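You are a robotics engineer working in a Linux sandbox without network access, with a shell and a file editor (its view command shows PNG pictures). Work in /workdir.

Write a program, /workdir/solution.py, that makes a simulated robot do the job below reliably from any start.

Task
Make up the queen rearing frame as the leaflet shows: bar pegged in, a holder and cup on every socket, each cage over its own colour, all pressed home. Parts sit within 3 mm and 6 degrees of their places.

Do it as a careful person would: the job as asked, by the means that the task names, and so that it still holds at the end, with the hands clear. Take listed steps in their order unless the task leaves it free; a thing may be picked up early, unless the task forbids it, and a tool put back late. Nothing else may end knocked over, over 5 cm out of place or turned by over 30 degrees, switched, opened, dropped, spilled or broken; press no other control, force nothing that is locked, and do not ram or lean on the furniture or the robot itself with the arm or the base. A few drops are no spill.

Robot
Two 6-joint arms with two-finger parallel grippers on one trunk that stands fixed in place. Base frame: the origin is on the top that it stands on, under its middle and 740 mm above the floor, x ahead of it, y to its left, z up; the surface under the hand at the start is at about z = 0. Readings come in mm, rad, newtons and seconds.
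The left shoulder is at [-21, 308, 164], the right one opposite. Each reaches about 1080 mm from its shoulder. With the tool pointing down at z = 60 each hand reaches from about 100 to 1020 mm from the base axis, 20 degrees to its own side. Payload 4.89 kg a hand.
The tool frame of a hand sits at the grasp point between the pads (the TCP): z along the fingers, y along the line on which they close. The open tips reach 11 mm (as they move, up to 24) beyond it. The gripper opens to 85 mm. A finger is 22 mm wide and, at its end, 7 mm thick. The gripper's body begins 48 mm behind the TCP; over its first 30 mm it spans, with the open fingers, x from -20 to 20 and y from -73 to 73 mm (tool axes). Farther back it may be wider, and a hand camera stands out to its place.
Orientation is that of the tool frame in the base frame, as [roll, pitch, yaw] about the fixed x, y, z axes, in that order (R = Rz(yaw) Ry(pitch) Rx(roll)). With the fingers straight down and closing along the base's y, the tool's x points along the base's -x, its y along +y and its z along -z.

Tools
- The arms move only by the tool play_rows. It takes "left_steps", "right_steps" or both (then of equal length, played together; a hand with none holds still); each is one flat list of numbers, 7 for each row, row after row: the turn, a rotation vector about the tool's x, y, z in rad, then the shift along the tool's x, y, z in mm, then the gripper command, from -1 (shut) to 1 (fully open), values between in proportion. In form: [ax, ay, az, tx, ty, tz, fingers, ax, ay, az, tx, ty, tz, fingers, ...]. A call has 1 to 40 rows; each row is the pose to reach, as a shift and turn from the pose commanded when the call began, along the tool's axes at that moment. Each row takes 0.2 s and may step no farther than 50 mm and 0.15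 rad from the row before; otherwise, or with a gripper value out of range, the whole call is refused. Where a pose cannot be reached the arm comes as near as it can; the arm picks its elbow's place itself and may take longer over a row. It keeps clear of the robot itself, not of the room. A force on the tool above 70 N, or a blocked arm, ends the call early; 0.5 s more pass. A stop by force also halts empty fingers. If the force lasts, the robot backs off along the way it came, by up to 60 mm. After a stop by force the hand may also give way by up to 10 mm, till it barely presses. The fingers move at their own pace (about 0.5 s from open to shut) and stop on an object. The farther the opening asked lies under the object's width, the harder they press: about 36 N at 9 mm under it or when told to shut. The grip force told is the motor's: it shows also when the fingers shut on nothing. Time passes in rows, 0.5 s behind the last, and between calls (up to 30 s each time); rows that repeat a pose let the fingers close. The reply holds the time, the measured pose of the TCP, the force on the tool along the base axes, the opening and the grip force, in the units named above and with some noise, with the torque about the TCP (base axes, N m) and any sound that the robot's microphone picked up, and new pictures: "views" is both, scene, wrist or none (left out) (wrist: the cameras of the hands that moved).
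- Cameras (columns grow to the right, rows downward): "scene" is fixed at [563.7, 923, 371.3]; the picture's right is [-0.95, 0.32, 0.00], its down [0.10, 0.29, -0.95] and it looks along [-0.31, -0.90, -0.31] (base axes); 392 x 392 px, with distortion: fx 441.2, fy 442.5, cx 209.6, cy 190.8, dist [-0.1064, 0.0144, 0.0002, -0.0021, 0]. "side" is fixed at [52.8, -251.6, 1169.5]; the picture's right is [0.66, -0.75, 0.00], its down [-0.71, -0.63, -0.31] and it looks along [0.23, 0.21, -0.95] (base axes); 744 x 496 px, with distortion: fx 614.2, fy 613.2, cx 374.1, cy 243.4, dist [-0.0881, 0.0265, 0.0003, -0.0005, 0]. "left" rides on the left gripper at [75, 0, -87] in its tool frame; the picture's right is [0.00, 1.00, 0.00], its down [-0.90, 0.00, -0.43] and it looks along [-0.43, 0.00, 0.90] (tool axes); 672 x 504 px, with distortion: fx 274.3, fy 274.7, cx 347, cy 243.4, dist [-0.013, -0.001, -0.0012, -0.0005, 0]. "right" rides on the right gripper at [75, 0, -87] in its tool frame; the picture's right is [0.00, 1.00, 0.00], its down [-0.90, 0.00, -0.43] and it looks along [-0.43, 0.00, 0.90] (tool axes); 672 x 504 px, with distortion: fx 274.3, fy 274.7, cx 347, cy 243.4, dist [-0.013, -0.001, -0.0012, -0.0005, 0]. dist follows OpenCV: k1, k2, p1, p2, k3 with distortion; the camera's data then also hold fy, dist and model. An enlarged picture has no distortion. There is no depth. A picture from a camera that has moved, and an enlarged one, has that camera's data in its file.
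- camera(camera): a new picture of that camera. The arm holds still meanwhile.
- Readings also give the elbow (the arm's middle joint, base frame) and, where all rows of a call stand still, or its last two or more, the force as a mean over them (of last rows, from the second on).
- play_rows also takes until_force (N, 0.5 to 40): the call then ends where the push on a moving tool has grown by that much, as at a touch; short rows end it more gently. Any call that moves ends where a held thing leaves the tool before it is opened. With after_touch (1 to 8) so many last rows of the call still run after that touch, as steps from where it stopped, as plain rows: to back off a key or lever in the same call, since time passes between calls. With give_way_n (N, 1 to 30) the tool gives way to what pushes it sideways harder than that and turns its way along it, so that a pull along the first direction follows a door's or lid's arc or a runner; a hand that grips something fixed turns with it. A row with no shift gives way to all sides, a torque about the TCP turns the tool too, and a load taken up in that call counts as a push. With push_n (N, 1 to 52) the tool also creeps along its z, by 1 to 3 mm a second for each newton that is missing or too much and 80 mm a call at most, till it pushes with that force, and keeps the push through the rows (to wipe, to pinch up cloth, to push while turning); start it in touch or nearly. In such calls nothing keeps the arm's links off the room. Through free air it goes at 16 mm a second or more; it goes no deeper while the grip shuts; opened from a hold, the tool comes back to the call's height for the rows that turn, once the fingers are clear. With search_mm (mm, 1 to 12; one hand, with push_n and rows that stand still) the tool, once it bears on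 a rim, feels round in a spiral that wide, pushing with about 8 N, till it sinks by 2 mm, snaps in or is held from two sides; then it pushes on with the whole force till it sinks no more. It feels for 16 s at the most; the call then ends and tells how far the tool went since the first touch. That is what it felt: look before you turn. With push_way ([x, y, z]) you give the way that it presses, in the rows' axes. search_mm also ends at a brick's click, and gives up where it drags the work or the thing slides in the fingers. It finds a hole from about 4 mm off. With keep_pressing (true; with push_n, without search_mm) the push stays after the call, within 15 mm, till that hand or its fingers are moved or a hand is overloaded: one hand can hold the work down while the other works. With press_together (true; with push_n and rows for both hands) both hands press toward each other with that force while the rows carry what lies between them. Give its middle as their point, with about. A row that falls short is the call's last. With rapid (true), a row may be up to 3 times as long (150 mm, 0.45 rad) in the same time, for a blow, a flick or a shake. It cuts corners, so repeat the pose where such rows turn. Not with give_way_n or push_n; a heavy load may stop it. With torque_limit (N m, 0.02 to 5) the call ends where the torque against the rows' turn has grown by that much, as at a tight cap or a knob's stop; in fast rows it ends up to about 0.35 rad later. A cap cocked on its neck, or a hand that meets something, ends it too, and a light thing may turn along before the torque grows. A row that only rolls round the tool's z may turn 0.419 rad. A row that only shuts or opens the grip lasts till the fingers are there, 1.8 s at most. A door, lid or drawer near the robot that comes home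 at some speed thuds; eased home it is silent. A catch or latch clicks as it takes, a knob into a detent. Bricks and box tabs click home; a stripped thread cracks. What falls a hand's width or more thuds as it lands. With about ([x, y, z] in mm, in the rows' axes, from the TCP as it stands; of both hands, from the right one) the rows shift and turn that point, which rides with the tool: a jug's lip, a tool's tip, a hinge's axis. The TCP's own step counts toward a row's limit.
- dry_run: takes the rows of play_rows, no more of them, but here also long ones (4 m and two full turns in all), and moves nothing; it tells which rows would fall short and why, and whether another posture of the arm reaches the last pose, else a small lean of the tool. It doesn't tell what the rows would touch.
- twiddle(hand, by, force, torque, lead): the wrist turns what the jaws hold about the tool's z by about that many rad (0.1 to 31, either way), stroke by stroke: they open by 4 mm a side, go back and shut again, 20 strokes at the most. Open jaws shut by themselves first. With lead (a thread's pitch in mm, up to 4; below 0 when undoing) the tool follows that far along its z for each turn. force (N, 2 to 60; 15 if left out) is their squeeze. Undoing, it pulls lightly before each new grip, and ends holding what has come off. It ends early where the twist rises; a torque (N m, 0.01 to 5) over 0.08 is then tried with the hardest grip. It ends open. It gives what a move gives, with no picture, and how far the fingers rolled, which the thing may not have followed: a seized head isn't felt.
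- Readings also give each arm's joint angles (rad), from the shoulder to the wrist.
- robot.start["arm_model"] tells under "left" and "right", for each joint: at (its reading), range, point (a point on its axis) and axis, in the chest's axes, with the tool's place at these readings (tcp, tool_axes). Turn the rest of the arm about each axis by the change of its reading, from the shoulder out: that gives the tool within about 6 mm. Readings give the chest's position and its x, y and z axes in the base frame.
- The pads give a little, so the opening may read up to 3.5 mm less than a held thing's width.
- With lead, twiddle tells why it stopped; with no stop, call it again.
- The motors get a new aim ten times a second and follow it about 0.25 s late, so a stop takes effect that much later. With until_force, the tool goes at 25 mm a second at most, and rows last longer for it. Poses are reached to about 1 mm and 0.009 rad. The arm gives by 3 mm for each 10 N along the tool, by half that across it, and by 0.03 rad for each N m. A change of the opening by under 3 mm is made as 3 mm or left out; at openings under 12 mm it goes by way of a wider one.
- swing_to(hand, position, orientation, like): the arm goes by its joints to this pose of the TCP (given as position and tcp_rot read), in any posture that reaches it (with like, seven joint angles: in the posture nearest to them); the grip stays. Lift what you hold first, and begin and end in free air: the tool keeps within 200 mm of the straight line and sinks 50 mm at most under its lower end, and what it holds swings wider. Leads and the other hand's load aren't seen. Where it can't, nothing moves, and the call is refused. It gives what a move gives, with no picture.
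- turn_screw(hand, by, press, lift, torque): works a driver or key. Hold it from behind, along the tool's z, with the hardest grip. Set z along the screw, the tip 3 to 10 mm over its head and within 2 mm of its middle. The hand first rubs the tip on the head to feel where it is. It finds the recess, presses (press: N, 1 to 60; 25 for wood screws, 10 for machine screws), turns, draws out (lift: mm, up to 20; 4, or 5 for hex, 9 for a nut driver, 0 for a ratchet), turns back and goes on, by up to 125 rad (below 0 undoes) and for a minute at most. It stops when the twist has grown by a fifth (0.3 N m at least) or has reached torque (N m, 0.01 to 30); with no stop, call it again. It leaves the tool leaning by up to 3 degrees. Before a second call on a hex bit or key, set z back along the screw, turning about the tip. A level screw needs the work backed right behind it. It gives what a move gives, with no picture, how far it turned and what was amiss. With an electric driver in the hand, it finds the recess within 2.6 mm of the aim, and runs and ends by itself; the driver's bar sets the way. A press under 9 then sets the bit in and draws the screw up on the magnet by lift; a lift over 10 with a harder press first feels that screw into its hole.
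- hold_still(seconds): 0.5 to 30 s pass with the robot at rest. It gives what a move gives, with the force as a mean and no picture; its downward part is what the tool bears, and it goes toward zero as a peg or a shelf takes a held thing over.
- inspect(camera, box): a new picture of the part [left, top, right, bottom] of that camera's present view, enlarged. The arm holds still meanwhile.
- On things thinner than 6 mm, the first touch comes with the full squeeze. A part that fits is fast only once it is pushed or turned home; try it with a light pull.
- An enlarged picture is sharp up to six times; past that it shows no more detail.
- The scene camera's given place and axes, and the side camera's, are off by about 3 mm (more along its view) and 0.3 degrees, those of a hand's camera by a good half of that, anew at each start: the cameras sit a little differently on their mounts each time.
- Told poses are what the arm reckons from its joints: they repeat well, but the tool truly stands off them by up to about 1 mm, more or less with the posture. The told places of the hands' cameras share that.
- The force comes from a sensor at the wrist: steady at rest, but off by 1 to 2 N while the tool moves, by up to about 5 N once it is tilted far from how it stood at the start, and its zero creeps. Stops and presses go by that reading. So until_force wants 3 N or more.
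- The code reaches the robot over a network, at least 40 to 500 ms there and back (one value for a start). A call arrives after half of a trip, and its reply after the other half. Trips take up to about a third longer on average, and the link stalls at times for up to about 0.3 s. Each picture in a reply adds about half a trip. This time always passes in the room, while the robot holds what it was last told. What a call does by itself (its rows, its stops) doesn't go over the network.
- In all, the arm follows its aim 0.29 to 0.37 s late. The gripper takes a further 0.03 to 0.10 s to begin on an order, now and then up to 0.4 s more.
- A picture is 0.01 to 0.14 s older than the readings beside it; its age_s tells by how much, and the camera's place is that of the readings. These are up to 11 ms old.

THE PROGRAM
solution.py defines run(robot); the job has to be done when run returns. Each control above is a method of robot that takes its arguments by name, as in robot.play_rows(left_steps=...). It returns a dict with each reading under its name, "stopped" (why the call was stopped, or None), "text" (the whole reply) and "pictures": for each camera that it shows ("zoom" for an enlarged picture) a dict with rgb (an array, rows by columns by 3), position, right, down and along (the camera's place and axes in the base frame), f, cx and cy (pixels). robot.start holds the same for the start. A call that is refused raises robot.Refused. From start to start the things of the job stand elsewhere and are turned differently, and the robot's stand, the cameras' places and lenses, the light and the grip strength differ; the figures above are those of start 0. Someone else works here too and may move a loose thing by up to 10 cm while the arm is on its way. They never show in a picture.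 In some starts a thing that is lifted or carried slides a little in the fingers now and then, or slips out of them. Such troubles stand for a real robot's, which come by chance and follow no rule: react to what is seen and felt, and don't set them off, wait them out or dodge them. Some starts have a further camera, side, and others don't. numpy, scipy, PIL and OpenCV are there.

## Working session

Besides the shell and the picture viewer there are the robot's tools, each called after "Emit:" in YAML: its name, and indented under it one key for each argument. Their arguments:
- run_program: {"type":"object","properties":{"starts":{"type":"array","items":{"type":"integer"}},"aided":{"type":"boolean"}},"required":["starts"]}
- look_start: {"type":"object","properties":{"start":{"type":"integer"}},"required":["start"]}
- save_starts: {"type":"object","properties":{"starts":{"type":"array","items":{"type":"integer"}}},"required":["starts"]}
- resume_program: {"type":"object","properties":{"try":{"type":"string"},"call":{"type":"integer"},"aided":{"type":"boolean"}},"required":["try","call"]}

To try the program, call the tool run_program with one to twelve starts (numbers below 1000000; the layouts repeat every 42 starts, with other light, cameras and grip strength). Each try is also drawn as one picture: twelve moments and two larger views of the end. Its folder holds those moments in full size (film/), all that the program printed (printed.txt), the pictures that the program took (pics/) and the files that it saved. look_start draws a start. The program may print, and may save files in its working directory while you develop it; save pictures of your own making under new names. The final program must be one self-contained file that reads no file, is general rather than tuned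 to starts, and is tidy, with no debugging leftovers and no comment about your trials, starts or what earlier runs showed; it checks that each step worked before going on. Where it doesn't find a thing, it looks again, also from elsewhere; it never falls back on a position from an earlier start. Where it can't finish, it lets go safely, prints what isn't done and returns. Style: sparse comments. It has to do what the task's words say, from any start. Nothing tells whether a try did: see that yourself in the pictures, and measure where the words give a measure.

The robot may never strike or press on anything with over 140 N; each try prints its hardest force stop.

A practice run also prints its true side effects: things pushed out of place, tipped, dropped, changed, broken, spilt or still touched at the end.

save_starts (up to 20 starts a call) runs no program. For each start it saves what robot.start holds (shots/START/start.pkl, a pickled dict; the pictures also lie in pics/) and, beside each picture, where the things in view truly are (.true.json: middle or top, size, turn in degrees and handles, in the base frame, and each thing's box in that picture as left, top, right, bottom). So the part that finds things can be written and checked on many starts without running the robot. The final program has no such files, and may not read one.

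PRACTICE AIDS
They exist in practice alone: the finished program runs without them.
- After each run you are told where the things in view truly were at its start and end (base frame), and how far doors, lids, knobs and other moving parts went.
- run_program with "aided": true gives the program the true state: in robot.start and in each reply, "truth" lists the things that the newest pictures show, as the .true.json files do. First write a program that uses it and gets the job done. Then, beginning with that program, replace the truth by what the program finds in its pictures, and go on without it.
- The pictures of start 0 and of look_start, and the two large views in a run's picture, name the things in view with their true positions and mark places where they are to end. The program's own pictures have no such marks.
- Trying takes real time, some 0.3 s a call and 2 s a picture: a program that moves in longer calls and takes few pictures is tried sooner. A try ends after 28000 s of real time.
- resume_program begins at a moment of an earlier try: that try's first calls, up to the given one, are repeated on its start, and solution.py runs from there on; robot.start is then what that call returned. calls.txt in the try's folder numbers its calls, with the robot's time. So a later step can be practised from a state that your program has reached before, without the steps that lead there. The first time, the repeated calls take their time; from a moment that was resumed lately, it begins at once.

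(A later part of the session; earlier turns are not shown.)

```bash
cd /workdir && cat src/60_sight.py src/47_closeup.py
```

```text
SURVEY = (470, 60, 0), (330, 90, -0.45), (400, 310, -0.45), (470, 310, 0), (470, 560, 0), (400, 560, -0.45)
# How the frame may have been pushed: along its length, and across at either end.
SHIFTS = vec((0, 1, 1), (0, 1, 0), (0, 0, 1), (1, 0, 0), (0.7, 0.7, 0.7), (-0.7, 0.7, 0.7))


class Sight:
    """Looks at the table with the hands' cameras, and keeps the scene up to date."""

    def __init__(self, scene, hands):
        self.scene, self.hands, self.surveys, self.blanks = scene, hands, 0, []

    def look(self, point, slant, span, azimuth=None, distance=185.0, hands=None):
        """A picture of the point from free air, by whichever hand gets there; None if neither does."""
        hands = hands or sorted(self.hands, key=lambda hand: norm(point[:2] - hand.foot) + 120 * hand.parked)
        for hand in (hand for hand in hands for _ in range(2) if not hand.held):
            hand.set_fingers(85)
            T = hand.viewpoint(point, slant, azimuth, distance)
            if T is not None:
                with contextlib.suppress(Setback):
                    hand.other.park()
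                    hand.travel(T)
                    return hand.view(point, span)
        log("   no look at", point)
        return None

    def sweep(self):
        """Pictures of the whole table, from other places each time, with the hand that took each."""
        shift, yaw = vec(*((0, 0, 0), (-40, -70, -30), (-90, 50, 0))[self.surveys % 3]), (0, -1.4, 1.4)[self.surveys % 3]
        self.surveys += 1
        for hand in self.hands:
            hand.other.park()
            for x, y, lean in SURVEY:
                try:
                    place = (vec(x, y, 310) + shift) * (1, hand.side, 1)
                    hand.travel(pose(place, turn(yaw * hand.side * Z) @ turn(-lean * Y) @ DOWN), 85)
                except Setback:
                    continue
                height, width = hand.lens["rgb"].shape[:2]
                yield hand, hand.view()
                yield hand, hand.view(box=(0.22 * width, 0, 0.82 * width, 0.6 * height))

    def survey(self):
        """Finds the bench, the frame and every loose part."""
        scene, taken = self.scene, list(self.sweep())
        views, first, self.blanks = [view for _, view in taken], scene.frame is None, []
        if scene.bench is None:
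            scene.find_bench(views[::2])
        if scene.bench is None:
            raise Setback("the mats are not to be seen")
        overview = Overview(scene, views)
        T, share = overview.find_frame()
        log("survey: frame", T[:3, 3], share)
        if share < SURE:
            raise Setback("the frame is not to be seen")
        scene.move_frame(T)
        if first:
            try:
                for hand in sorted(self.hands, key=lambda hand: hand.parked):
                    self.calibrate(hand)
            except Setback:
                scene.frame = None
                raise
            for hand, view in taken:
                view.remount(hand.mount)
        else:
            self.check_frame()
        for mat, T in scene.mats.items():
            scene.fit_mat(mat, [T], views)
        self.take_stock(overview)

    def calibrate(self, hand):
        """Finds the camera's true place on the hand, and the frame's, from pictures of the posts."""
        scene = self.scene
        F = scene.frame if scene.frame[1, 0] * hand.side > 0 else scene.frame @ FLIP
        looks = (-1, 0, 1.57), (-1, 0.6, np.pi), (1, 0.6, 0.5), (1, 0, -1.57), (1, 0.6, -1.2), (1, 0.6, np.pi)
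        views = [self.look(carry(F, (end * HOLE_X, 0, 60)), slant, 120, bearing(F[:3, 0]) + azimuth, hands=[hand])
                 for end, slant, azimuth in looks]
        views = [view for view in views if view]
        (F, mount), share = best_of(calibrate(FRAME, F, views, pose(by)) for by in (0 * X, 3 * X, -3 * X, 3 * Y, -3 * Y))
        log("calibrate", hand.name, len(views), F[:3, 3], mount[:3, 3], share)
        if share < 0.5 or len(views) < 4:
            raise Setback(f"the {hand.name} camera's pictures of the frame do not agree")
        hand.mount = mount
        for view in views:
            view.remount(mount)
        F = max(F, F @ FLIP, key=lambda T: edge_share(SLOT_EDGES, T, views))
        log("   slots", edge_share(SLOT_EDGES, F, views), edge_share(SLOT_EDGES, F @ FLIP, views))
        scene.move_frame(pose(F[:3, 3] * (1, 1, 0), turn(bearing(F[:3, 0]) * Z)))

    def fit_frame(self, views, kinds, spread):
        """The frame's pose as these pictures show it. It is first sought within about spread of where it was."""
        shape, frame = self.scene.assembly(*kinds), self.scene.frame
        slack = lambda size: slack_of([size * X, size * Y, 0.5 * Z], [size / 150 * Z])
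        starts = [0 * X] + [spread * way for way in (X, -X, Y, -Y)] * (spread > 2)
        fits = [fit_edges(shape, frame @ pose(by), views, slack(spread), max(spread, 1.5), frame) for by in starts]
        T, share = max(fits, key=lambda fit: fit[1] - 0.01 * apart(fit[0], frame)[0])
        for size in (2.5, 5, 8, 12, 4):
            if share < 0.6:
                starts = [T @ pose((x, (a + b) / 2, 0), turn((a - b) / 2 / HOLE_X * Z)) for x, a, b in size * np.vstack([SHIFTS, -SHIFTS])]
                found = best_of(fit_edges(shape, start, views, slack(3), 2.0) for start in starts)
                log("      frame wide", size, round(share, 2), found[0][:3, 3] - frame[:3, 3], found[1])
                T, share = found if found[1] > share + 0.05 else (T, share)
        log("    frame", T[:3, 3] - frame[:3, 3], round(wrap(bearing(T[:3, 0]) - bearing(frame[:3, 0])) * 57.3, 2), round(share, 2))
        if share < 0.5:
            raise FrameLost("the frame is not where it was")
        self.scene.move_frame(shifted(T, -T[2, 3] * Z))
        return T

    def check_frame(self):
        ends = carry(self.scene.frame, [(-HOLE_X, 0, 60), (HOLE_X, 0, 60)])
        views = [self.look(end, 0.3, 160) for end in ends]
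        self.fit_frame([view for view in views if view], ["frame"], 4.0)

    def take_stock(self, overview):
        """Makes out the things in the overview that are not known yet."""
        scene = self.scene
        if not any(part.kind == "bar" for part in scene.parts):
            T, share = overview.find_bar()
            log("bar", T[:3, 3], T[:3, 2], share)
            if share > SURE:
                scene.parts.append(bar := Part("bar", T))
                views = [view for slant in (0, 0.6) if (view := self.look(bar.middle, slant, 320, bearing(T[:3, 1]), 260))]
                bar.T = fit_bar(T, views or overview.showing(T))[0]
                log("bar", bar.T[:3, 3], bar.T[:3, 2])
        scene.patches = [patch for patch in overview.patches() if not any(patch.is_like(blank) for blank in self.blanks)]
        while scene.patches:
            hand = min(self.hands, key=lambda hand: hand.parked)
            self.make_out(min(scene.patches, key=lambda patch: norm(patch.middle - hand.T[:3, 3]) - 2 * hand.side * patch.middle[1]))
        keep(scene)

    def make_out(self, patch):
        scene = self.scene
        views = [self.look(patch.middle, slant, 140) for slant in (0, 0.6)]
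        scene.patches.remove(patch)
        closeup = Closeup(scene, [view for view in views if view], patch.middle)
        within = 12 + 0.3 * norm(patch.points - patch.middle, axis=1).max()
        kinds, least = TINTS[patch.tint]
        fits = []
        for rise in (0, 6, 12, 19, 26) if closeup.views else ():
            found = [(kind, *closeup.make_out(kind, patch.tint, patch.middle, within, rise)) for kind in kinds]
            fits += [fit for fit in found if rise == 0 or fit[2] > 0.5]
            if not 0.05 < max(fit[2] for fit in fits) < 0.55:
                break
        log("  patch", patch.tint, patch.middle[:2].round(), len(patch.points), [(f[0], round(float(f[2]), 2), round(float(f[3]), 2)) for f in fits])
        parts = [(Part(kind, T, patch.tint if kind == "cage" else None), share * np.sqrt(area))
                 for kind, T, share, cover, area in fits if share > SURE and cover > 0.3]
        frame = Obstacles(solids_of(FRAME, scene.frame))
        parts = [(part, score) for part, score in parts if frame.room(np.array([[*part.middle, 2]])) > 0]
        if parts:
            part = best_of(parts)[0]
            log("     ->", part, part.middle, part.T[:3, 2])
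            scene.add(part)
            axis = placed(part.T, part.balls())[:, :2]
            rest = patch.points[norm(patch.points[:, None, :2] - axis, axis=2).min(1) > RADIUS[part.kind] + 6]
            if len(rest) * Overview.CELL ** 2 > least:
                scene.patches.append(Patch(patch.tint, rest))
        else:
            self.blanks.append(patch)

    def rescan(self, point):
        """Takes stock anew round a point."""
        view = self.look(point * (1, 1, 0), 0, 340, distance=290)
        if view:
            ground = self.scene.ground(view)
            in_sight = lambda point: view.shows(point[None], 40)[0] and ground[tuple(view.project(point)[0].astype(int)[::-1])]
            for part in self.scene.loose():
                if in_sight(part.middle) and fit_part(part.kind, part.T, [view], shift=(1, 1, 0.5), angle=0.03)[1] < SURE:
                    log("   gone", part, part.middle)
                    self.scene.forget(part)
            self.take_stock(Overview(self.scene, [view, min(self.hands, key=lambda hand: hand.parked).view()]))

    def follow(self, hand, part, least):
        """Corrects a loose part's pose from the hand that hovers over it. Gives how far it has moved."""
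        kind, before = part.kind, part.T
        views = [hand.view(part.middle, LENGTH.get(kind, 220) + 35)]
        slack = slack_of([2 * X, 2 * Y, 0.3 * Z], [0.08 * Z, 0.01 * X, 0.01 * Y])
        T, share = fit_edges(part.shape, before, views, slack, 1.5)
        if share < 0.65:
            starts = [shifted(before, way * heading(a)) for way in (2.5, 6) for a in np.arange(8) * np.pi / 4] + lookalikes(kind, T)
            T, share = best_of([(T, share + 0.01)] + [fit_edges(part.shape, S, views, slack, 2.0) for S in starts])
        log("    follow", carry(T, (0, 0, 10)) - carry(before, (0, 0, 10)), round(apart(T, before)[1] * 57.3, 1), round(share, 2))
        if share < least:
            raise PartLost(part)
        part.T = T
        return norm(ends(kind, T) - ends(kind, before), axis=1).max()

    def in_hand(self, hand, view):
        """Corrects the held part's pose in the fingers. Gives how far it has slid."""
        part, T, across = hand.held, hand.T @ hand.hold, hand.T[:3, 1]
        view, down = view.behind(self.scene.assembly(), self.scene.frame), -upward(hand.T)
        pivot = carry(inverse(hand.hold), (0, 0, tip_reach(hand.width) - 6))
        tight = slack_of([down, 0.5 * np.cross(across, down), 0.3 * across], [0.03 * across])
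        S, share = fit_edges(part.shape, T, [view], tight, 1.5, pivot=pivot)
        log("    in hand", carry(inverse(hand.T), carry(S, pivot)) - carry(hand.hold, pivot), round(rotvec(S @ inverse(T)) @ across * 57.3, 1), share)
        if share < 0.62:
            showing = lambda P: len(view.edges(part.shape, P)[0]) + 1
            angles = np.arange(-2, 3) * 0.15 if share < CERTAIN else (0, 0.15, -0.15)
            starts = [turned(shifted(T, drop * down), angle * across, carry(T, pivot)) for drop in (0, 3, 6, 10) for angle in angles]
            fits = [fit_edges(part.shape, P, [view], tight * vec(4, 1, 1, 4)[:, None], 2.0, pivot=pivot) for P in starts]
            likely = lambda P: abs((carry(P, pivot) - carry(T, pivot)) @ np.cross(across, down)) < 1.2 + 5 * apart(P, T)[1]
            fits = [(P, found * min(showing(P) / showing(T), 1) - 0.5 * apart(P, T)[1]) for P, found in fits if likely(P)]
            S, share = best_of([(S, share + 0.1)] + fits)
            log("       wide", carry(inverse(hand.T), carry(S, pivot)) - carry(hand.hold, pivot), round(rotvec(S @ inverse(T)) @ across * 57.3, 1), share)
        if share < CERTAIN:
            raise Setback(f"the {part} has moved in the fingers")
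        hand.hold = inverse(hand.T) @ S
        return norm(ends(part.kind, S) - ends(part.kind, T), axis=1).max()

    def frame_past(self, hand, view, kinds, spread, wide):
        """The frame's pose as it shows past the held part; a wide picture is added if asked for or needed."""
        views = [view] + ([hand.view()] if wide else [])
        try:
            return self.fit_frame([view.behind(hand.held.shape, hand.T @ hand.hold) for view in views], kinds, spread)
        except FrameLost:
            if wide:
                raise
            return self.frame_past(hand, view, kinds, spread, True)

    def stands(self, seat, views, frame):
        """The pose of the seat's part in these pictures, reckoned from home (z is the way out), or None if it is not seen there."""
        home = frame @ seat.T
        x, y, out = home[:3, :3].T
        slack = slack_of([3 * out, 0.7 * x, 0.7 * y], [0.03 * x, 0.03 * y] + [0.15 * out] * (seat.kind == "peg"))
        depths, spins = (np.arange(0, 16, 2.5), np.arange(-2, 4) * np.pi / 12) if seat.kind == "peg" else ((0, 2.5, 5, 8), [0])
        starts = [home @ pose(depth * Z, turn(spin * Z)) for depth in depths for spin in spins]
        views = [view.behind(self.scene.assembly(without=seat), frame) for view in views]
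        T, share = best_of(fit_edges(SHAPES[seat.kind], start, views, slack, 1.5) for start in starts)
        off = inverse(home) @ T
        log("    stands", off[:3, 3], rotvec(off) * 57.3, round(share, 2))
        return off if share > CERTAIN and norm(off[:2, 3]) < 2.5 and between(off[:3, 2], Z) < 0.12 else None

    def find_cocked(self, seat, views):
        """Takes note of a part that stands aslant on the rim of its seat."""
        scene, home = self.scene, self.scene.frame @ seat.T
        leans = [turn(lean * heading(a)) for lean in (0.12, 0.24, 0.36) for a in ALL_ROUND[::2]]
        starts = [home @ pose(out * seat.depth * Z, lean) for out in (0.5, 0.8, 1) for lean in leans]
        views = [view.behind(scene.assembly(without=seat), scene.frame) for view in views]
        for _ in range(3):
            T, share = best_of(fit_part(seat.kind, start, views, 2.0) for start in starts)
            starts = [T @ pose(2 * way) for way in (0 * X, X, -X, Y, -Y, Z, -Z)]
            starts += [turned(T, 0.1 * way, end) for way in (X, -X, Y, -Y) for end in ends(seat.kind, T)]
        log("    cocked", (inverse(home) @ T)[:3, 3], T[:3, 2], share, [edge_share(SHAPES[seat.kind], T, [view]) for view in views])
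        if share > CERTAIN and between(T[:3, 2], Z) < 0.5:
            scene.add(Part(seat.kind, T, seat.colour))
def laid(kind, axes):
    """The pose of a part with these axes that has its middle over the origin and its lowest point at z = 0."""
    return pose(-axes[:, 2] * (1, 1, 0) * LENGTH.get(kind, 0) / 2 - (np.vstack(SHAPES[kind].hulls) @ axes[2]).min() * Z, axes)


def resting_poses(kind):
    """The ways that a part may lie or stand."""
    tilts = {"peg": (90, 72), "holder": (0, 50, 70, 90, 112, 180), "cup": (0, 70, 90, 180), "cage": (0, 79, 90, 101, 180)}[kind]
    for tilt in np.radians(tilts):
        for yaw in np.linspace(0, 2 * np.pi, 36 if LENGTH[kind] > 30 else 20, endpoint=False) if np.sin(tilt) > 0.1 else [0]:
            yield laid(kind, turn(yaw * Z) @ turn(tilt * Y))


def ends(kind, T):
    return carry(T, [(-132, 0, 0), (132, 0, 0)] if kind == "bar" else [(0, 0, 0), (0, 0, LENGTH[kind])])


def lookalikes(kind, T):
    """A cage's mesh makes it look much the same one row further along."""
    return [T @ pose(by * Z) for by in (-7, 6) if kind == "cage"]


def part_slack(kind, T, shift, angle):
    turns = [angle * T[:3, 0], angle * T[:3, 1]] + ([angle * T[:3, 2]] if kind in ("peg", "bar") else [])
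    return slack_of(np.eye(3) * shift, turns)


def fit_part(kind, T, views, start=1.5, shift=(3, 3, 2), angle=0.15):
    return fit_edges(SHAPES[kind], T, views, part_slack(kind, T, shift, angle), start)


class Closeup:
    """Pictures of one spot, in which small parts are made out by their colour and their edges."""

    def __init__(self, scene, views, point, span=150):
        self.scene, self.z = scene, scene.level(point) + 9.0
        self.chart = Chart(point[:2] - span / 2, point[:2] + span / 2, 0.7)
        self.views, self.layers, self.open = [], [], []
        for view in views:
            layers, mask = scene.layers(self.chart, view, self.z, scene.known())
            if layers:
                self.views.append(view)
                self.layers.append(layers)
                self.open.append(self.chart.warp(view, mask.astype("f4"), self.z) > 0.98)

    def shadow(self, view, shape, T):
        hulls = [hull - view.eye for hull in hulls_of(shape, T)]
        return self.chart.footprint([view.eye + hull * (self.z - view.eye[2]) / hull[:, 2:] for hull in hulls])

    def evidence(self, kind, tint):
        """For each picture, how much each cell speaks for such a part (1) or against it (-1)."""
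        size = 7 if kind == "cage" else 3
        tint = "cream" if kind == "holder" else tint
        return [(2 * cv2.morphologyEx(layers[tint], cv2.MORPH_CLOSE, np.ones((size, size))) - 1) * shown
                for layers, shown in zip(self.layers, self.open)]

    def cover(self, kind, T, evidence):
        """The evidence inside a part's outline: its mean, and its sum in mm2 for each picture."""
        cells = np.concatenate([e[self.shadow(view, SHAPES[kind], T)] for view, e in zip(self.views, evidence)])
        return cells.sum() / max(len(cells), 1), cells.sum() * self.chart.cell ** 2 / len(evidence)

    def guesses(self, kind, evidence, near, within, rise):
        x, y = self.chart.offsets(near)
        allowed, guesses = np.hypot(x, y) < within, []
        centre = np.array(self.chart.shape) // 2
        for level in {rise + self.scene.level(near + (within + 8) * step) for step in (0 * X, X, -X, Y, -Y)}:
            for rest in resting_poses(kind):
                T, score = shifted(rest, self.chart.place(centre, level)), 0
                for view, e in zip(self.views, evidence):
                    shadow = self.shadow(view, SHAPES[kind], T)
                    cells = np.vstack([np.argwhere(shadow), centre])
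                    (i, j), (k, m) = cells.min(0), cells.max(0) + 1
                    anchor = int(centre[1] - j), int(centre[0] - i)
                    score = score + cv2.filter2D(e, -1, shadow[i:k, j:m].astype("f4"), anchor=anchor, borderType=cv2.BORDER_CONSTANT)
                best = np.unravel_index(np.where(allowed, score, -1e9).argmax(), score.shape)
                guesses.append((score[best], shifted(rest, self.chart.place(best, level))))
        return sorted(guesses, key=lambda guess: -guess[0])

    def make_out(self, kind, tint, near, within, rise):
        """The likeliest pose of such a part near this point and rise over the ground, with the share of its edges found and its cover."""
        evidence = self.evidence(kind, tint)
        guesses, starts = self.guesses(kind, evidence, near, within + rise / 2, rise), []
        for score, T in guesses:
            if score > 0.6 * guesses[0][0] > 0 and len(starts) < 10 and all(
                    norm(ends(kind, T) - ends(kind, S), axis=1).max() > 5 for S in starts):
                starts.append(T)
        best = None, 0.0, 0.0, 0.0
        for _ in range(2):
            fits = [fit_part(kind, T, self.views, 2.0) for T in starts]
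            fits = [best] + [(T, share, *self.cover(kind, T, evidence)) for T, share in fits]
            T, share, *_ = best = max(fits, key=lambda fit: fit[1] * np.sqrt(max(fit[3], 0)))
            if not 0.2 < share < 0.63:
                break
            middle, tipping = ends(kind, T).mean(0), np.cross(T[:3, 2], Z) / LENGTH[kind]
            starts = [turned(shifted(T, by * Z), lean * tipping, middle) for by in (-2, 2) for lean in (-6, 0, 6)]
            starts += lookalikes(kind, T)
        return best
```

```bash
cd /workdir && cat src/20_shapes.py src/30_vision.py
```

```text
class Shape:
    """A rigid thing in its own frame: the edges that a camera sees, and the convex pieces that hide them."""

    def __init__(self, pitch):
        self.pitch = pitch
        self.points, self.tangents = np.zeros((0, 3)), np.zeros((0, 3))
        self.cones, self.knees, self.pieces, self.hulls, self.boxes, self.barrels = [], [], [], [], [], []

    def _add(self, points, tangents):
        self.points = np.vstack([self.points, points])
        self.tangents = np.vstack([self.tangents, np.broadcast_to(tangents, points.shape)])

    def line(self, a, b):
        a, b = vec(*a), vec(*b)
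        n = max(2, int(norm(b - a) / self.pitch))
        self._add(a + np.outer((np.arange(n) + 0.7) / (n + 0.4), b - a), unit(b - a))

    def circle(self, centre, radius, u=X, v=Y, pitch=None):
        t = np.linspace(0, 2 * np.pi, max(16, int(7 * radius / (pitch or self.pitch))), endpoint=False)[:, None]
        self._add(vec(*centre) + radius * (np.cos(t) * u + np.sin(t) * v), np.cos(t) * v - np.sin(t) * u)

    def box(self, a, b, edges=False):
        low, high = np.minimum(a, b).astype(float), np.maximum(a, b).astype(float)
        corners = np.array(list(itertools.product(*zip(low, high))))
        self.boxes.append((low, high))
        self.hulls.append(corners)
        self.pieces.append(np.column_stack([np.vstack([np.eye(3), -np.eye(3)]), np.r_[high, -low] - 0.1]))
        if edges:
            for p, q in itertools.combinations(corners, 2):
                if np.count_nonzero(p - q) == 1:
                    self.line(p, q)

    def lathe(self, profile, at=(0, 0), outlined=True):
        """A convex solid round z, from (z, radius) pairs."""
        t = np.linspace(0, 2 * np.pi, 16, endpoint=False)
        ring, at = np.column_stack([np.cos(t), np.sin(t), 0 * t]), vec(*at, 0)
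        planes = [[0, 0, -1, -profile[0][0] - 0.05], [0, 0, 1, profile[-1][0] - 0.05]]
        slopes = [(r1 - r0) / (z1 - z0) for (z0, r0), (z1, r1) in zip(profile, profile[1:])]
        self.knees += [(at + z * Z, r, slopes[i:i + 2]) for i, (z, r) in enumerate(profile[1:-1])]
        for (z0, r0), (z1, r1), slope in zip(profile, profile[1:], slopes):
            planes += list(np.column_stack([ring - slope * Z, ring @ at + 0.975 * r0 - 0.05 - slope * z0]))
            if outlined and z1 - z0 > 2.5:
                self.cones.append((at, z0, r0, z1, r1))
        self.pieces.append(np.array(planes))
        self.barrels.append((max(r for _, r in profile), profile[0][0], profile[-1][0], at[:2]))
        self.hulls.append(np.vstack([at + r * ring + z * Z for z, r in profile]))

    def mount(self, other, at, edges=True):
        """Adds another shape, shifted to a place."""
        at = vec(*at)
        self.pieces += [np.column_stack([p[:, :3], p[:, 3] + p[:, :3] @ at]) for p in other.pieces]
        self.hulls += [hull + at for hull in other.hulls]
        if edges:
            self._add(other.points + at, other.tangents)
            self.cones += [(c + at * (1, 1, 0), z0 + at[2], r0, z1 + at[2], r1) for c, z0, r0, z1, r1 in other.cones]
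            self.knees += [(centre + at, r, slopes) for centre, r, slopes in other.knees]

    def hides(self, points, eye):
        hidden = np.zeros(len(points), bool)
        for planes in self.pieces:
            room = planes[:, 3] - points @ planes[:, :3].T
            rate = (eye - points) @ planes[:, :3].T
            t = room / np.where(np.abs(rate) < 1e-9, 1e-9, rate)
            enter = np.where(rate <= -1e-9, t, 0).max(1).clip(0)
            hidden |= enter < np.where(rate > -1e-9, t, 1).min(1).clip(None, 1)
        return hidden

    def edges(self, eye):
        """The points of the creases and outlines that show from eye, and their tangents."""
        points, tangents = [self.points], [self.tangents]
        for at, z0, r0, z1, r1 in self.cones:
            d = eye - at
            reach = (r0 + (r1 - r0) * (d[2] - z0) / (z1 - z0)) / max(np.hypot(d[0], d[1]), 1e-6)
            if abs(reach) < 0.9:
                n = max(2, int((z1 - z0) / self.pitch))
                share = ((np.arange(n) + 0.5) / n)[:, None]
                for side in (-1, 1):
                    out = heading(bearing(d) + side * np.arccos(reach))
                    a, b = at + r0 * out + z0 * Z, at + r1 * out + z1 * Z
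                    points.append(a + share * (b - a))
                    tangents.append(np.tile(unit(b - a), (n, 1)))
        for centre, r, slopes in self.knees:
            t = np.arange(0, 2 * np.pi, 1 / r)
            ring = np.column_stack([np.cos(t), np.sin(t), 0 * t])
            below, above = (((ring - slope * Z) * (eye - centre - r * ring)).sum(1) > 0 for slope in slopes)
            points.append(centre + r * ring[below != above])
            tangents.append(np.cross(Z, ring[below != above]))
        points, tangents = np.vstack(points), np.vstack(tangents)
        seen = ~self.hides(points, eye)
        return points[seen], tangents[seen]


# The frame's x runs to its narrow slot and the pegs enter from -y. The bar's x runs to its tongue.
# A small part's origin is the end that goes in first, and its z points back from there.
COLOURS = ("blue", "green", "red", "yellow", "white")
SOCKETS = (88.0, 44.0, 0.0, -44.0, -88.0)
POST_IN, POST_OUT, FRAME_END, FRAME_HALF, POST_TOP = 112.0, 132.5, 137.0, 18.5, 82.0
SLOT_FLOOR, RAIL_TOP, HOLE_X, HOLE_Z = 50.0, 25.8, 122.0, 66.6
SLOTS = (1, 6.5), (-1, 10.5)
SOCKET_TOP = 22.0

# The bench is the table; its origin lies midway between the two mats. The easel bears the leaflet.
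TABLE = (-416, -590), (355, 590)
FURNITURE = (345, -1200, 0), (1000, 1200, 200)  # what stands behind the table
EASEL_PLACE, LEAFLET = 160.0, pose((0, 0, 2), turn(-np.pi / 3 * Y))
MAT_PLACES, MAT_HALF, MAT_TOP, RING_PITCH = (305, -305), (145, 140), 8.0, 50
GRAZE = 0.7  # fingers may come this much nearer to the table and the mats than to other things


def make_mat(rows, rests=()):
    """A mat with rests for pegs and rows of five rings or studs, each given as (x, radius, top)."""
    s = Shape(5.0)
    s.box((-MAT_HALF[0], -MAT_HALF[1], 0), (*MAT_HALF, MAT_TOP), edges=True)
    s.boxes = [((-MAT_HALF[0], -MAT_HALF[1], 0), (*MAT_HALF, MAT_TOP - GRAZE))] + [((11, y - 8, 0), (17, y + 8, 12.5)) for y in rests]
    for (x, radius, top), y in itertools.product(rows, RING_PITCH * np.arange(-2, 3)):
        s.circle((x, y, top), radius, pitch=1.5)
        s.barrels.append((radius, 0, top, (x, y)))
    return s


def make_leaflet():
    s = Shape(5.0)
    s.box((0, -212, -8), (308, 212, 0))
    s.line((0, -210, 0), (0, 210, 0))
    for y in (-210, 210):
        s.line((0, y, 0), (290, y, 0))
    return s


def make_frame(feet=True):
    s = Shape(2.0)
    s.box((-FRAME_END, -FRAME_HALF, 12), (FRAME_END, FRAME_HALF, RAIL_TOP))
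    for end, slot in SLOTS:
        inner, outer, wall = end * POST_IN, end * POST_OUT, end * FRAME_END
        if feet:
            s.box((end * 85, -60, 0), (end * 125, 60, 12))
        s.box((inner, -FRAME_HALF, RAIL_TOP), (outer, FRAME_HALF, SLOT_FLOOR))
        s.box((outer, -FRAME_HALF, RAIL_TOP), (wall, FRAME_HALF, 78))
        s.line((wall, -FRAME_HALF, 78), (wall, FRAME_HALF, 78))
        for side in (1, -1):
            y = side * FRAME_HALF
            s.box((inner, side * slot, SLOT_FLOOR), (outer, y, POST_TOP))
            s.line((inner, y, POST_TOP), (outer, y, POST_TOP))
            s.line((inner, y, RAIL_TOP), (inner, y, POST_TOP))
            s.line((wall, y, 12), (wall, y, 78))
            s.line((outer, y, 78), (wall, y, 78))
            s.line((0, y, RAIL_TOP), (inner, y, RAIL_TOP))
            s.line((0, y, 12), (wall, y, 12))
            s.circle((end * HOLE_X, y, HOLE_Z), 3.6, X, Z)
            for x in (inner, outer):
                s.line((x, side * (slot + 3), POST_TOP), (x, y, POST_TOP))
    return s


def make_slots():
    s = make_frame()
    s.points, s.tangents = np.zeros((0, 3)), np.zeros((0, 3))
    for (end, slot), side in itertools.product(SLOTS, (1, -1)):
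        inner, outer = end * POST_IN, end * POST_OUT
        s.line((inner, side * (slot + 3), POST_TOP), (outer, side * (slot + 3), POST_TOP))
        s.line((inner, side * slot, SLOT_FLOOR), (inner, side * slot, 74))
        s.line((inner, side * (slot + 3), POST_TOP), (inner, side * slot, 74))
    return s


def make_bar():
    s = Shape(1.6)
    s.box((-132, -10, 0), (109, 10, 12))
    s.box((109, -6, 0), (132, 6, 12))
    for z in (0, 12):
        s.line((-132, -10, z), (-132, 10, z))
        s.line((132, -6, z), (132, 6, z))
        for side in (1, -1):
            s.line((109, 6 * side, z), (132, 6 * side, z))
            s.line((109, 6 * side, z), (109, 10 * side, z))
            s.line((-132, 10 * side, z), (-106, 10 * side, z))
    for side in (1, -1):
        s.line((-105, 10 * side, 0), (109, 10 * side, 0))
    for x in SOCKETS:
        s.box((x - 12, -10, 12), (x + 12, 10, 15))
        s.lathe([(15, 8.1), (SOCKET_TOP, 8.1)], (x, 0), outlined=False)
        s.circle((x, 0, SOCKET_TOP), 8.1)
        s.circle((x, 0, SOCKET_TOP), 6.2)
        for side in (1, -1):
            s.line((x + 17 * side, -10, 12), (x + 17 * side, 10, 12))
            s.line((x + 12 * side, -10, 15), (x + 12 * side, 10, 15))
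            s.line((x - 12, 10 * side, 15), (x + 12, 10 * side, 15))
            s.line((x + 12 * side, 10, 12), (x + 22 * side, 10, 12))
            s.line((x + 12 * side, -10, 12), (x + 22 * side, -10, 12))
            for y in (-10, 10):
                s.line((x + 17 * side, y, 0), (x + 17 * side, y, 12))
    return s


def make_peg():
    s = Shape(1.0)
    s.box((-7, -7, 41), (7, 7, 59), edges=True)
    s.lathe([(0, 1.5), (5, 3), (41, 3)])
    s.circle((0, 0, 0), 1.5)
    return s


def make_holder():
    s = Shape(0.8)
    s.lathe([(0, 4.0), (1.5, 5.0), (6.8, 5.0)])
    s.lathe([(6.8, 8.0), (19.8, 8.0), (21, 7.15)])
    for z, r in ((0, 4.0), (6.8, 8.0), (21, 7.15), (21, 5.15)):
        s.circle((0, 0, z), r)
    return s


def make_cup():
    s = Shape(0.7)
    s.lathe([(0, 3.0), (1.4, 4.0), (7, 4.0)])
    s.lathe([(7, 5.8), (17.1, 5.8)])
    for z, r in ((0, 3.0), (7, 5.8), (17.1, 5.8), (17.1, 4.5)):
        s.circle((0, 0, z), r)
    return s


def make_cage():
    s = Shape(1.2)
    s.lathe([(0, 11.75), (11.1, 11.75)])
    s.lathe([(11.1, 11.5), (59.9, 11.5)])
    s.lathe([(59.9, 11.75), (66.5, 11.75), (68, 10.7)])
    for z, r in ((0, 11.75), (0, 9.8), (68, 10.7)):
        s.circle((0, 0, z), r)
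    for z in (11.1, 59.9):
        s.circle((0, 0, z), 11.75, pitch=0.6)
    return s


MATS = make_mat([(-90, 12.5, 14)], (-40, 40)), make_mat([(-60, 12, 14), (50, 7.2, 18)])
BOARD = make_leaflet()
FRAME, WOODWORK, SLOT_EDGES, BAR = make_frame(), make_frame(feet=False), make_slots(), make_bar()
SHAPES = {"frame": FRAME, "bar": BAR, "peg": make_peg(), "holder": make_holder(), "cup": make_cup(), "cage": make_cage()}


class View:
    """One picture with its camera. tool is the hand's pose then, and mount corrects the camera's place on it."""

    def __init__(self, picture, tool=np.eye(4), mount=np.eye(4), blinds=(), robot=()):
        self.f, self.centre = picture["f"], vec(picture["cx"], picture["cy"])
        self.rgb, self.tool, self.blinds, self.robot = picture["rgb"], tool, list(blinds), robot
        if "dist" in picture:
            ideal = np.array([[self.f, 0, self.centre[0]], [0, self.f, self.centre[1]], [0, 0, 1]])
            lens = ideal.copy()
            lens[1, 1] = picture.get("fy", self.f)
            self.rgb = cv2.undistort(self.rgb, lens, np.array(picture["dist"], float), None, ideal)
        self.told = pose(picture["position"], axes_along(picture["along"], picture["down"]))
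        self.size = vec(self.rgb.shape[1], self.rgb.shape[0])
        self.remount(mount)

    def tones(self):
        return cv2.GaussianBlur((60000 * np.linspace(0, 1, 256) ** 0.6).astype("u2")[self.rgb], (0, 0), 0.9)

    def remount(self, mount):
        self.camera = self.tool @ mount @ inverse(self.tool) @ self.told
        self.eye, self.axes = self.camera[:3, 3], self.camera[:3, :3]

    def behind(self, shape, T):
        """The same picture, with one more thing in it that hides others."""
        view = copy.copy(self)
        view.tones, view.blinds = self.tones, self.blinds + [(shape, T)]
        return view

    def project(self, points):
        local = (points - self.eye) @ self.axes
        depth = np.maximum(local[..., 2], 1.0)
        return self.centre + self.f * local[..., :2] / depth[..., None], depth

    def shows(self, points, margin=3):
        pixels, depth = self.project(points)
        seen = (depth > 20) & (pixels > margin).all(1) & (pixels < self.size - 1 - margin).all(1)
        for shape, T in self.blinds:
            back = inverse(T)
            seen[seen] = ~shape.hides(carry(back, points[seen]), carry(back, self.eye))
        return seen

    def edges(self, shape, T):
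        points, tangents = shape.edges(carry(inverse(T), self.eye))
        points, tangents = carry(T, points), tangents @ T[:3, :3].T
        seen = self.shows(points)
        points, tangents = points[seen], tangents[seen]
        pixels, depth = self.project(points)
        along = self.project(points + 0.1 * tangents)[0] - pixels
        length = norm(along, axis=1)
        keep = length * depth > 0.025 * self.f
        along = along[keep] / length[keep, None]
        return points[keep], pixels[keep], along[:, ::-1] * (1, -1), depth[keep]

    def nearest_edges(self, pixels, normals, reach):
        """For each pixel, the way along its normal to the likeliest edge, and that edge's strength (0 to 1)."""
        steps = np.arange(-np.ceil(2 * reach) - 2, np.ceil(2 * reach) + 3)
        grid = pixels[:, None] + steps[:, None] * normals[:, None]
        profile = 0
        for aside in (-2, 0, 2):
            at = (grid + aside * normals[:, None, ::-1] * (1, -1)).astype("f4")
            profile = profile + cv2.remap(self.tones, at, None, cv2.INTER_LINEAR, borderMode=cv2.BORDER_REPLICATE) / 60000
        slope = norm(profile[:, 2:] - profile[:, :-2], axis=2) / 3
        left, middle, right = slope[:, :-2], slope[:, 1:-1], slope[:, 2:]
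        offsets = steps[2:-2] + 0.5 * (left - right) / np.minimum(left - 2 * middle + right, -1e-6)
        strength = np.where((middle >= left) & (middle > right), middle ** 2 / (middle ** 2 + 0.05 ** 2), 0)
        best = np.arange(len(pixels)), (strength * np.exp(-0.5 * (steps[2:-2] / reach) ** 2)).argmax(1)
        return np.where(strength[best] > 0, offsets[best], 0), strength[best]


def edge_terms(shape, T, view, reach):
    """Edge points, how a shift of each moves it across its edge (px per mm), the offsets (px) and their weights."""
    points, pixels, normals, depth = view.edges(shape, T)
    if not len(points):
        return points, points, np.zeros(0), np.zeros(0)
    offsets, strength = view.nearest_edges(pixels, normals, reach)
    inward = -((pixels - view.centre) * normals).sum(1)
    gains = np.column_stack([view.f * normals, inward]) @ view.axes.T / depth[:, None]
    return points, gains, offsets, strength / (1 + (offsets / (0.6 * reach)) ** 2) ** 2


def fit_edges(shape, T, views, slack, start=2.0, prior=None, pivot=None):
    """Moves pose T until the shape's edges lie on those of the pictures.

    slack holds the moves to allow, one per row: a shift and a turn about pivot, each as large as is likely.
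    start is how far off the edges may be at first (mm). Gives the pose and the share of edges that were found.
    """
    prior = T if prior is None else prior
    pivot = shape.points.mean(0) if pivot is None else pivot
    to_moves = np.linalg.pinv(slack.T)
    for reach in np.r_[np.geomspace(start, min(start, 0.2), 7), 0.15, 0.15]:
        centre = carry(T, pivot)
        gone = to_moves @ np.r_[centre - carry(prior, pivot), rotvec(T[:3, :3] @ prior[:3, :3].T)]
        H, g = np.eye(len(slack)), -gone
        for view in views:
            scale = view.f / norm(centre - view.eye)
            points, gains, offsets, weights = edge_terms(shape, T, view, max(1.5, reach * scale))
            J = np.hstack([gains, np.cross(points - centre, gains)]) @ slack.T
            weights = weights / max(2.0, 0.7 * reach * scale) ** 2
            H, g = H + J.T @ (weights[:, None] * J), g + J.T @ (weights * offsets)
        move = np.linalg.solve(H, g) @ slack
        T = shifted(turned(T, move[3:], centre), move[:3])
    return T, edge_share(shape, T, views)


def edge_share(shape, T, views):
    found = []
    for view in views:
        _, pixels, normals, depth = view.edges(shape, T)
        if len(pixels):
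            offsets, strength = view.nearest_edges(pixels, normals, 2.0)
            found.append(strength * np.exp(-0.5 * (offsets / np.maximum(1.2, 0.17 * view.f / depth)) ** 2))
    return np.concatenate(found).mean() if sum(map(len, found)) > 25 else 0.0


def slack_of(shifts, turns):
    return np.array([np.r_[v, 0, 0, 0] for v in shifts] + [np.r_[0, 0, 0, v] for v in turns])


def calibrate(shape, T, views, mount):
    """Finds a hand camera's true place on its hand, from pictures of a thing that stands level on the table."""
    stiffness = 1 / np.r_[20, 20, 0.3, 0.002, 0.002, 0.1, 1.5, 1.5, 2.5, [0.003] * 3] ** 2
    for reach in np.r_[np.geomspace(5, 0.3, 12), 0.3]:
        for view in views:
            view.remount(mount)
        gone = np.r_[0, 0, T[2, 3], swing(Z, T[:3, 2]), mount[:3, 3], rotvec(mount)]
        H, g = np.diag(stiffness), -stiffness * gone
        for view in views:
            scale = view.f / norm(T[:3, 3] - view.eye)
            points, gains, offsets, weights = edge_terms(shape, T, view, max(1.5, reach * scale))
            R, hand = view.tool[:3, :3], view.tool[:3, 3]
            J = np.hstack([gains, np.cross(points - T[:3, 3], gains), -gains @ R, -np.cross(points - hand, gains) @ R])
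            weights = weights * 30 / max(weights.sum(), 30) / max(2.0, 0.4 * reach * scale) ** 2
            H, g = H + J.T @ (weights[:, None] * J), g + J.T @ (weights * offsets)
        move = np.linalg.solve(H, g)
        T = shifted(turned(T, move[3:6], T[:3, 3]), move[:3])
        mount = pose(move[6:9], turn(move[9:])) @ mount
    return (T, mount), edge_share(shape, T, views)
```

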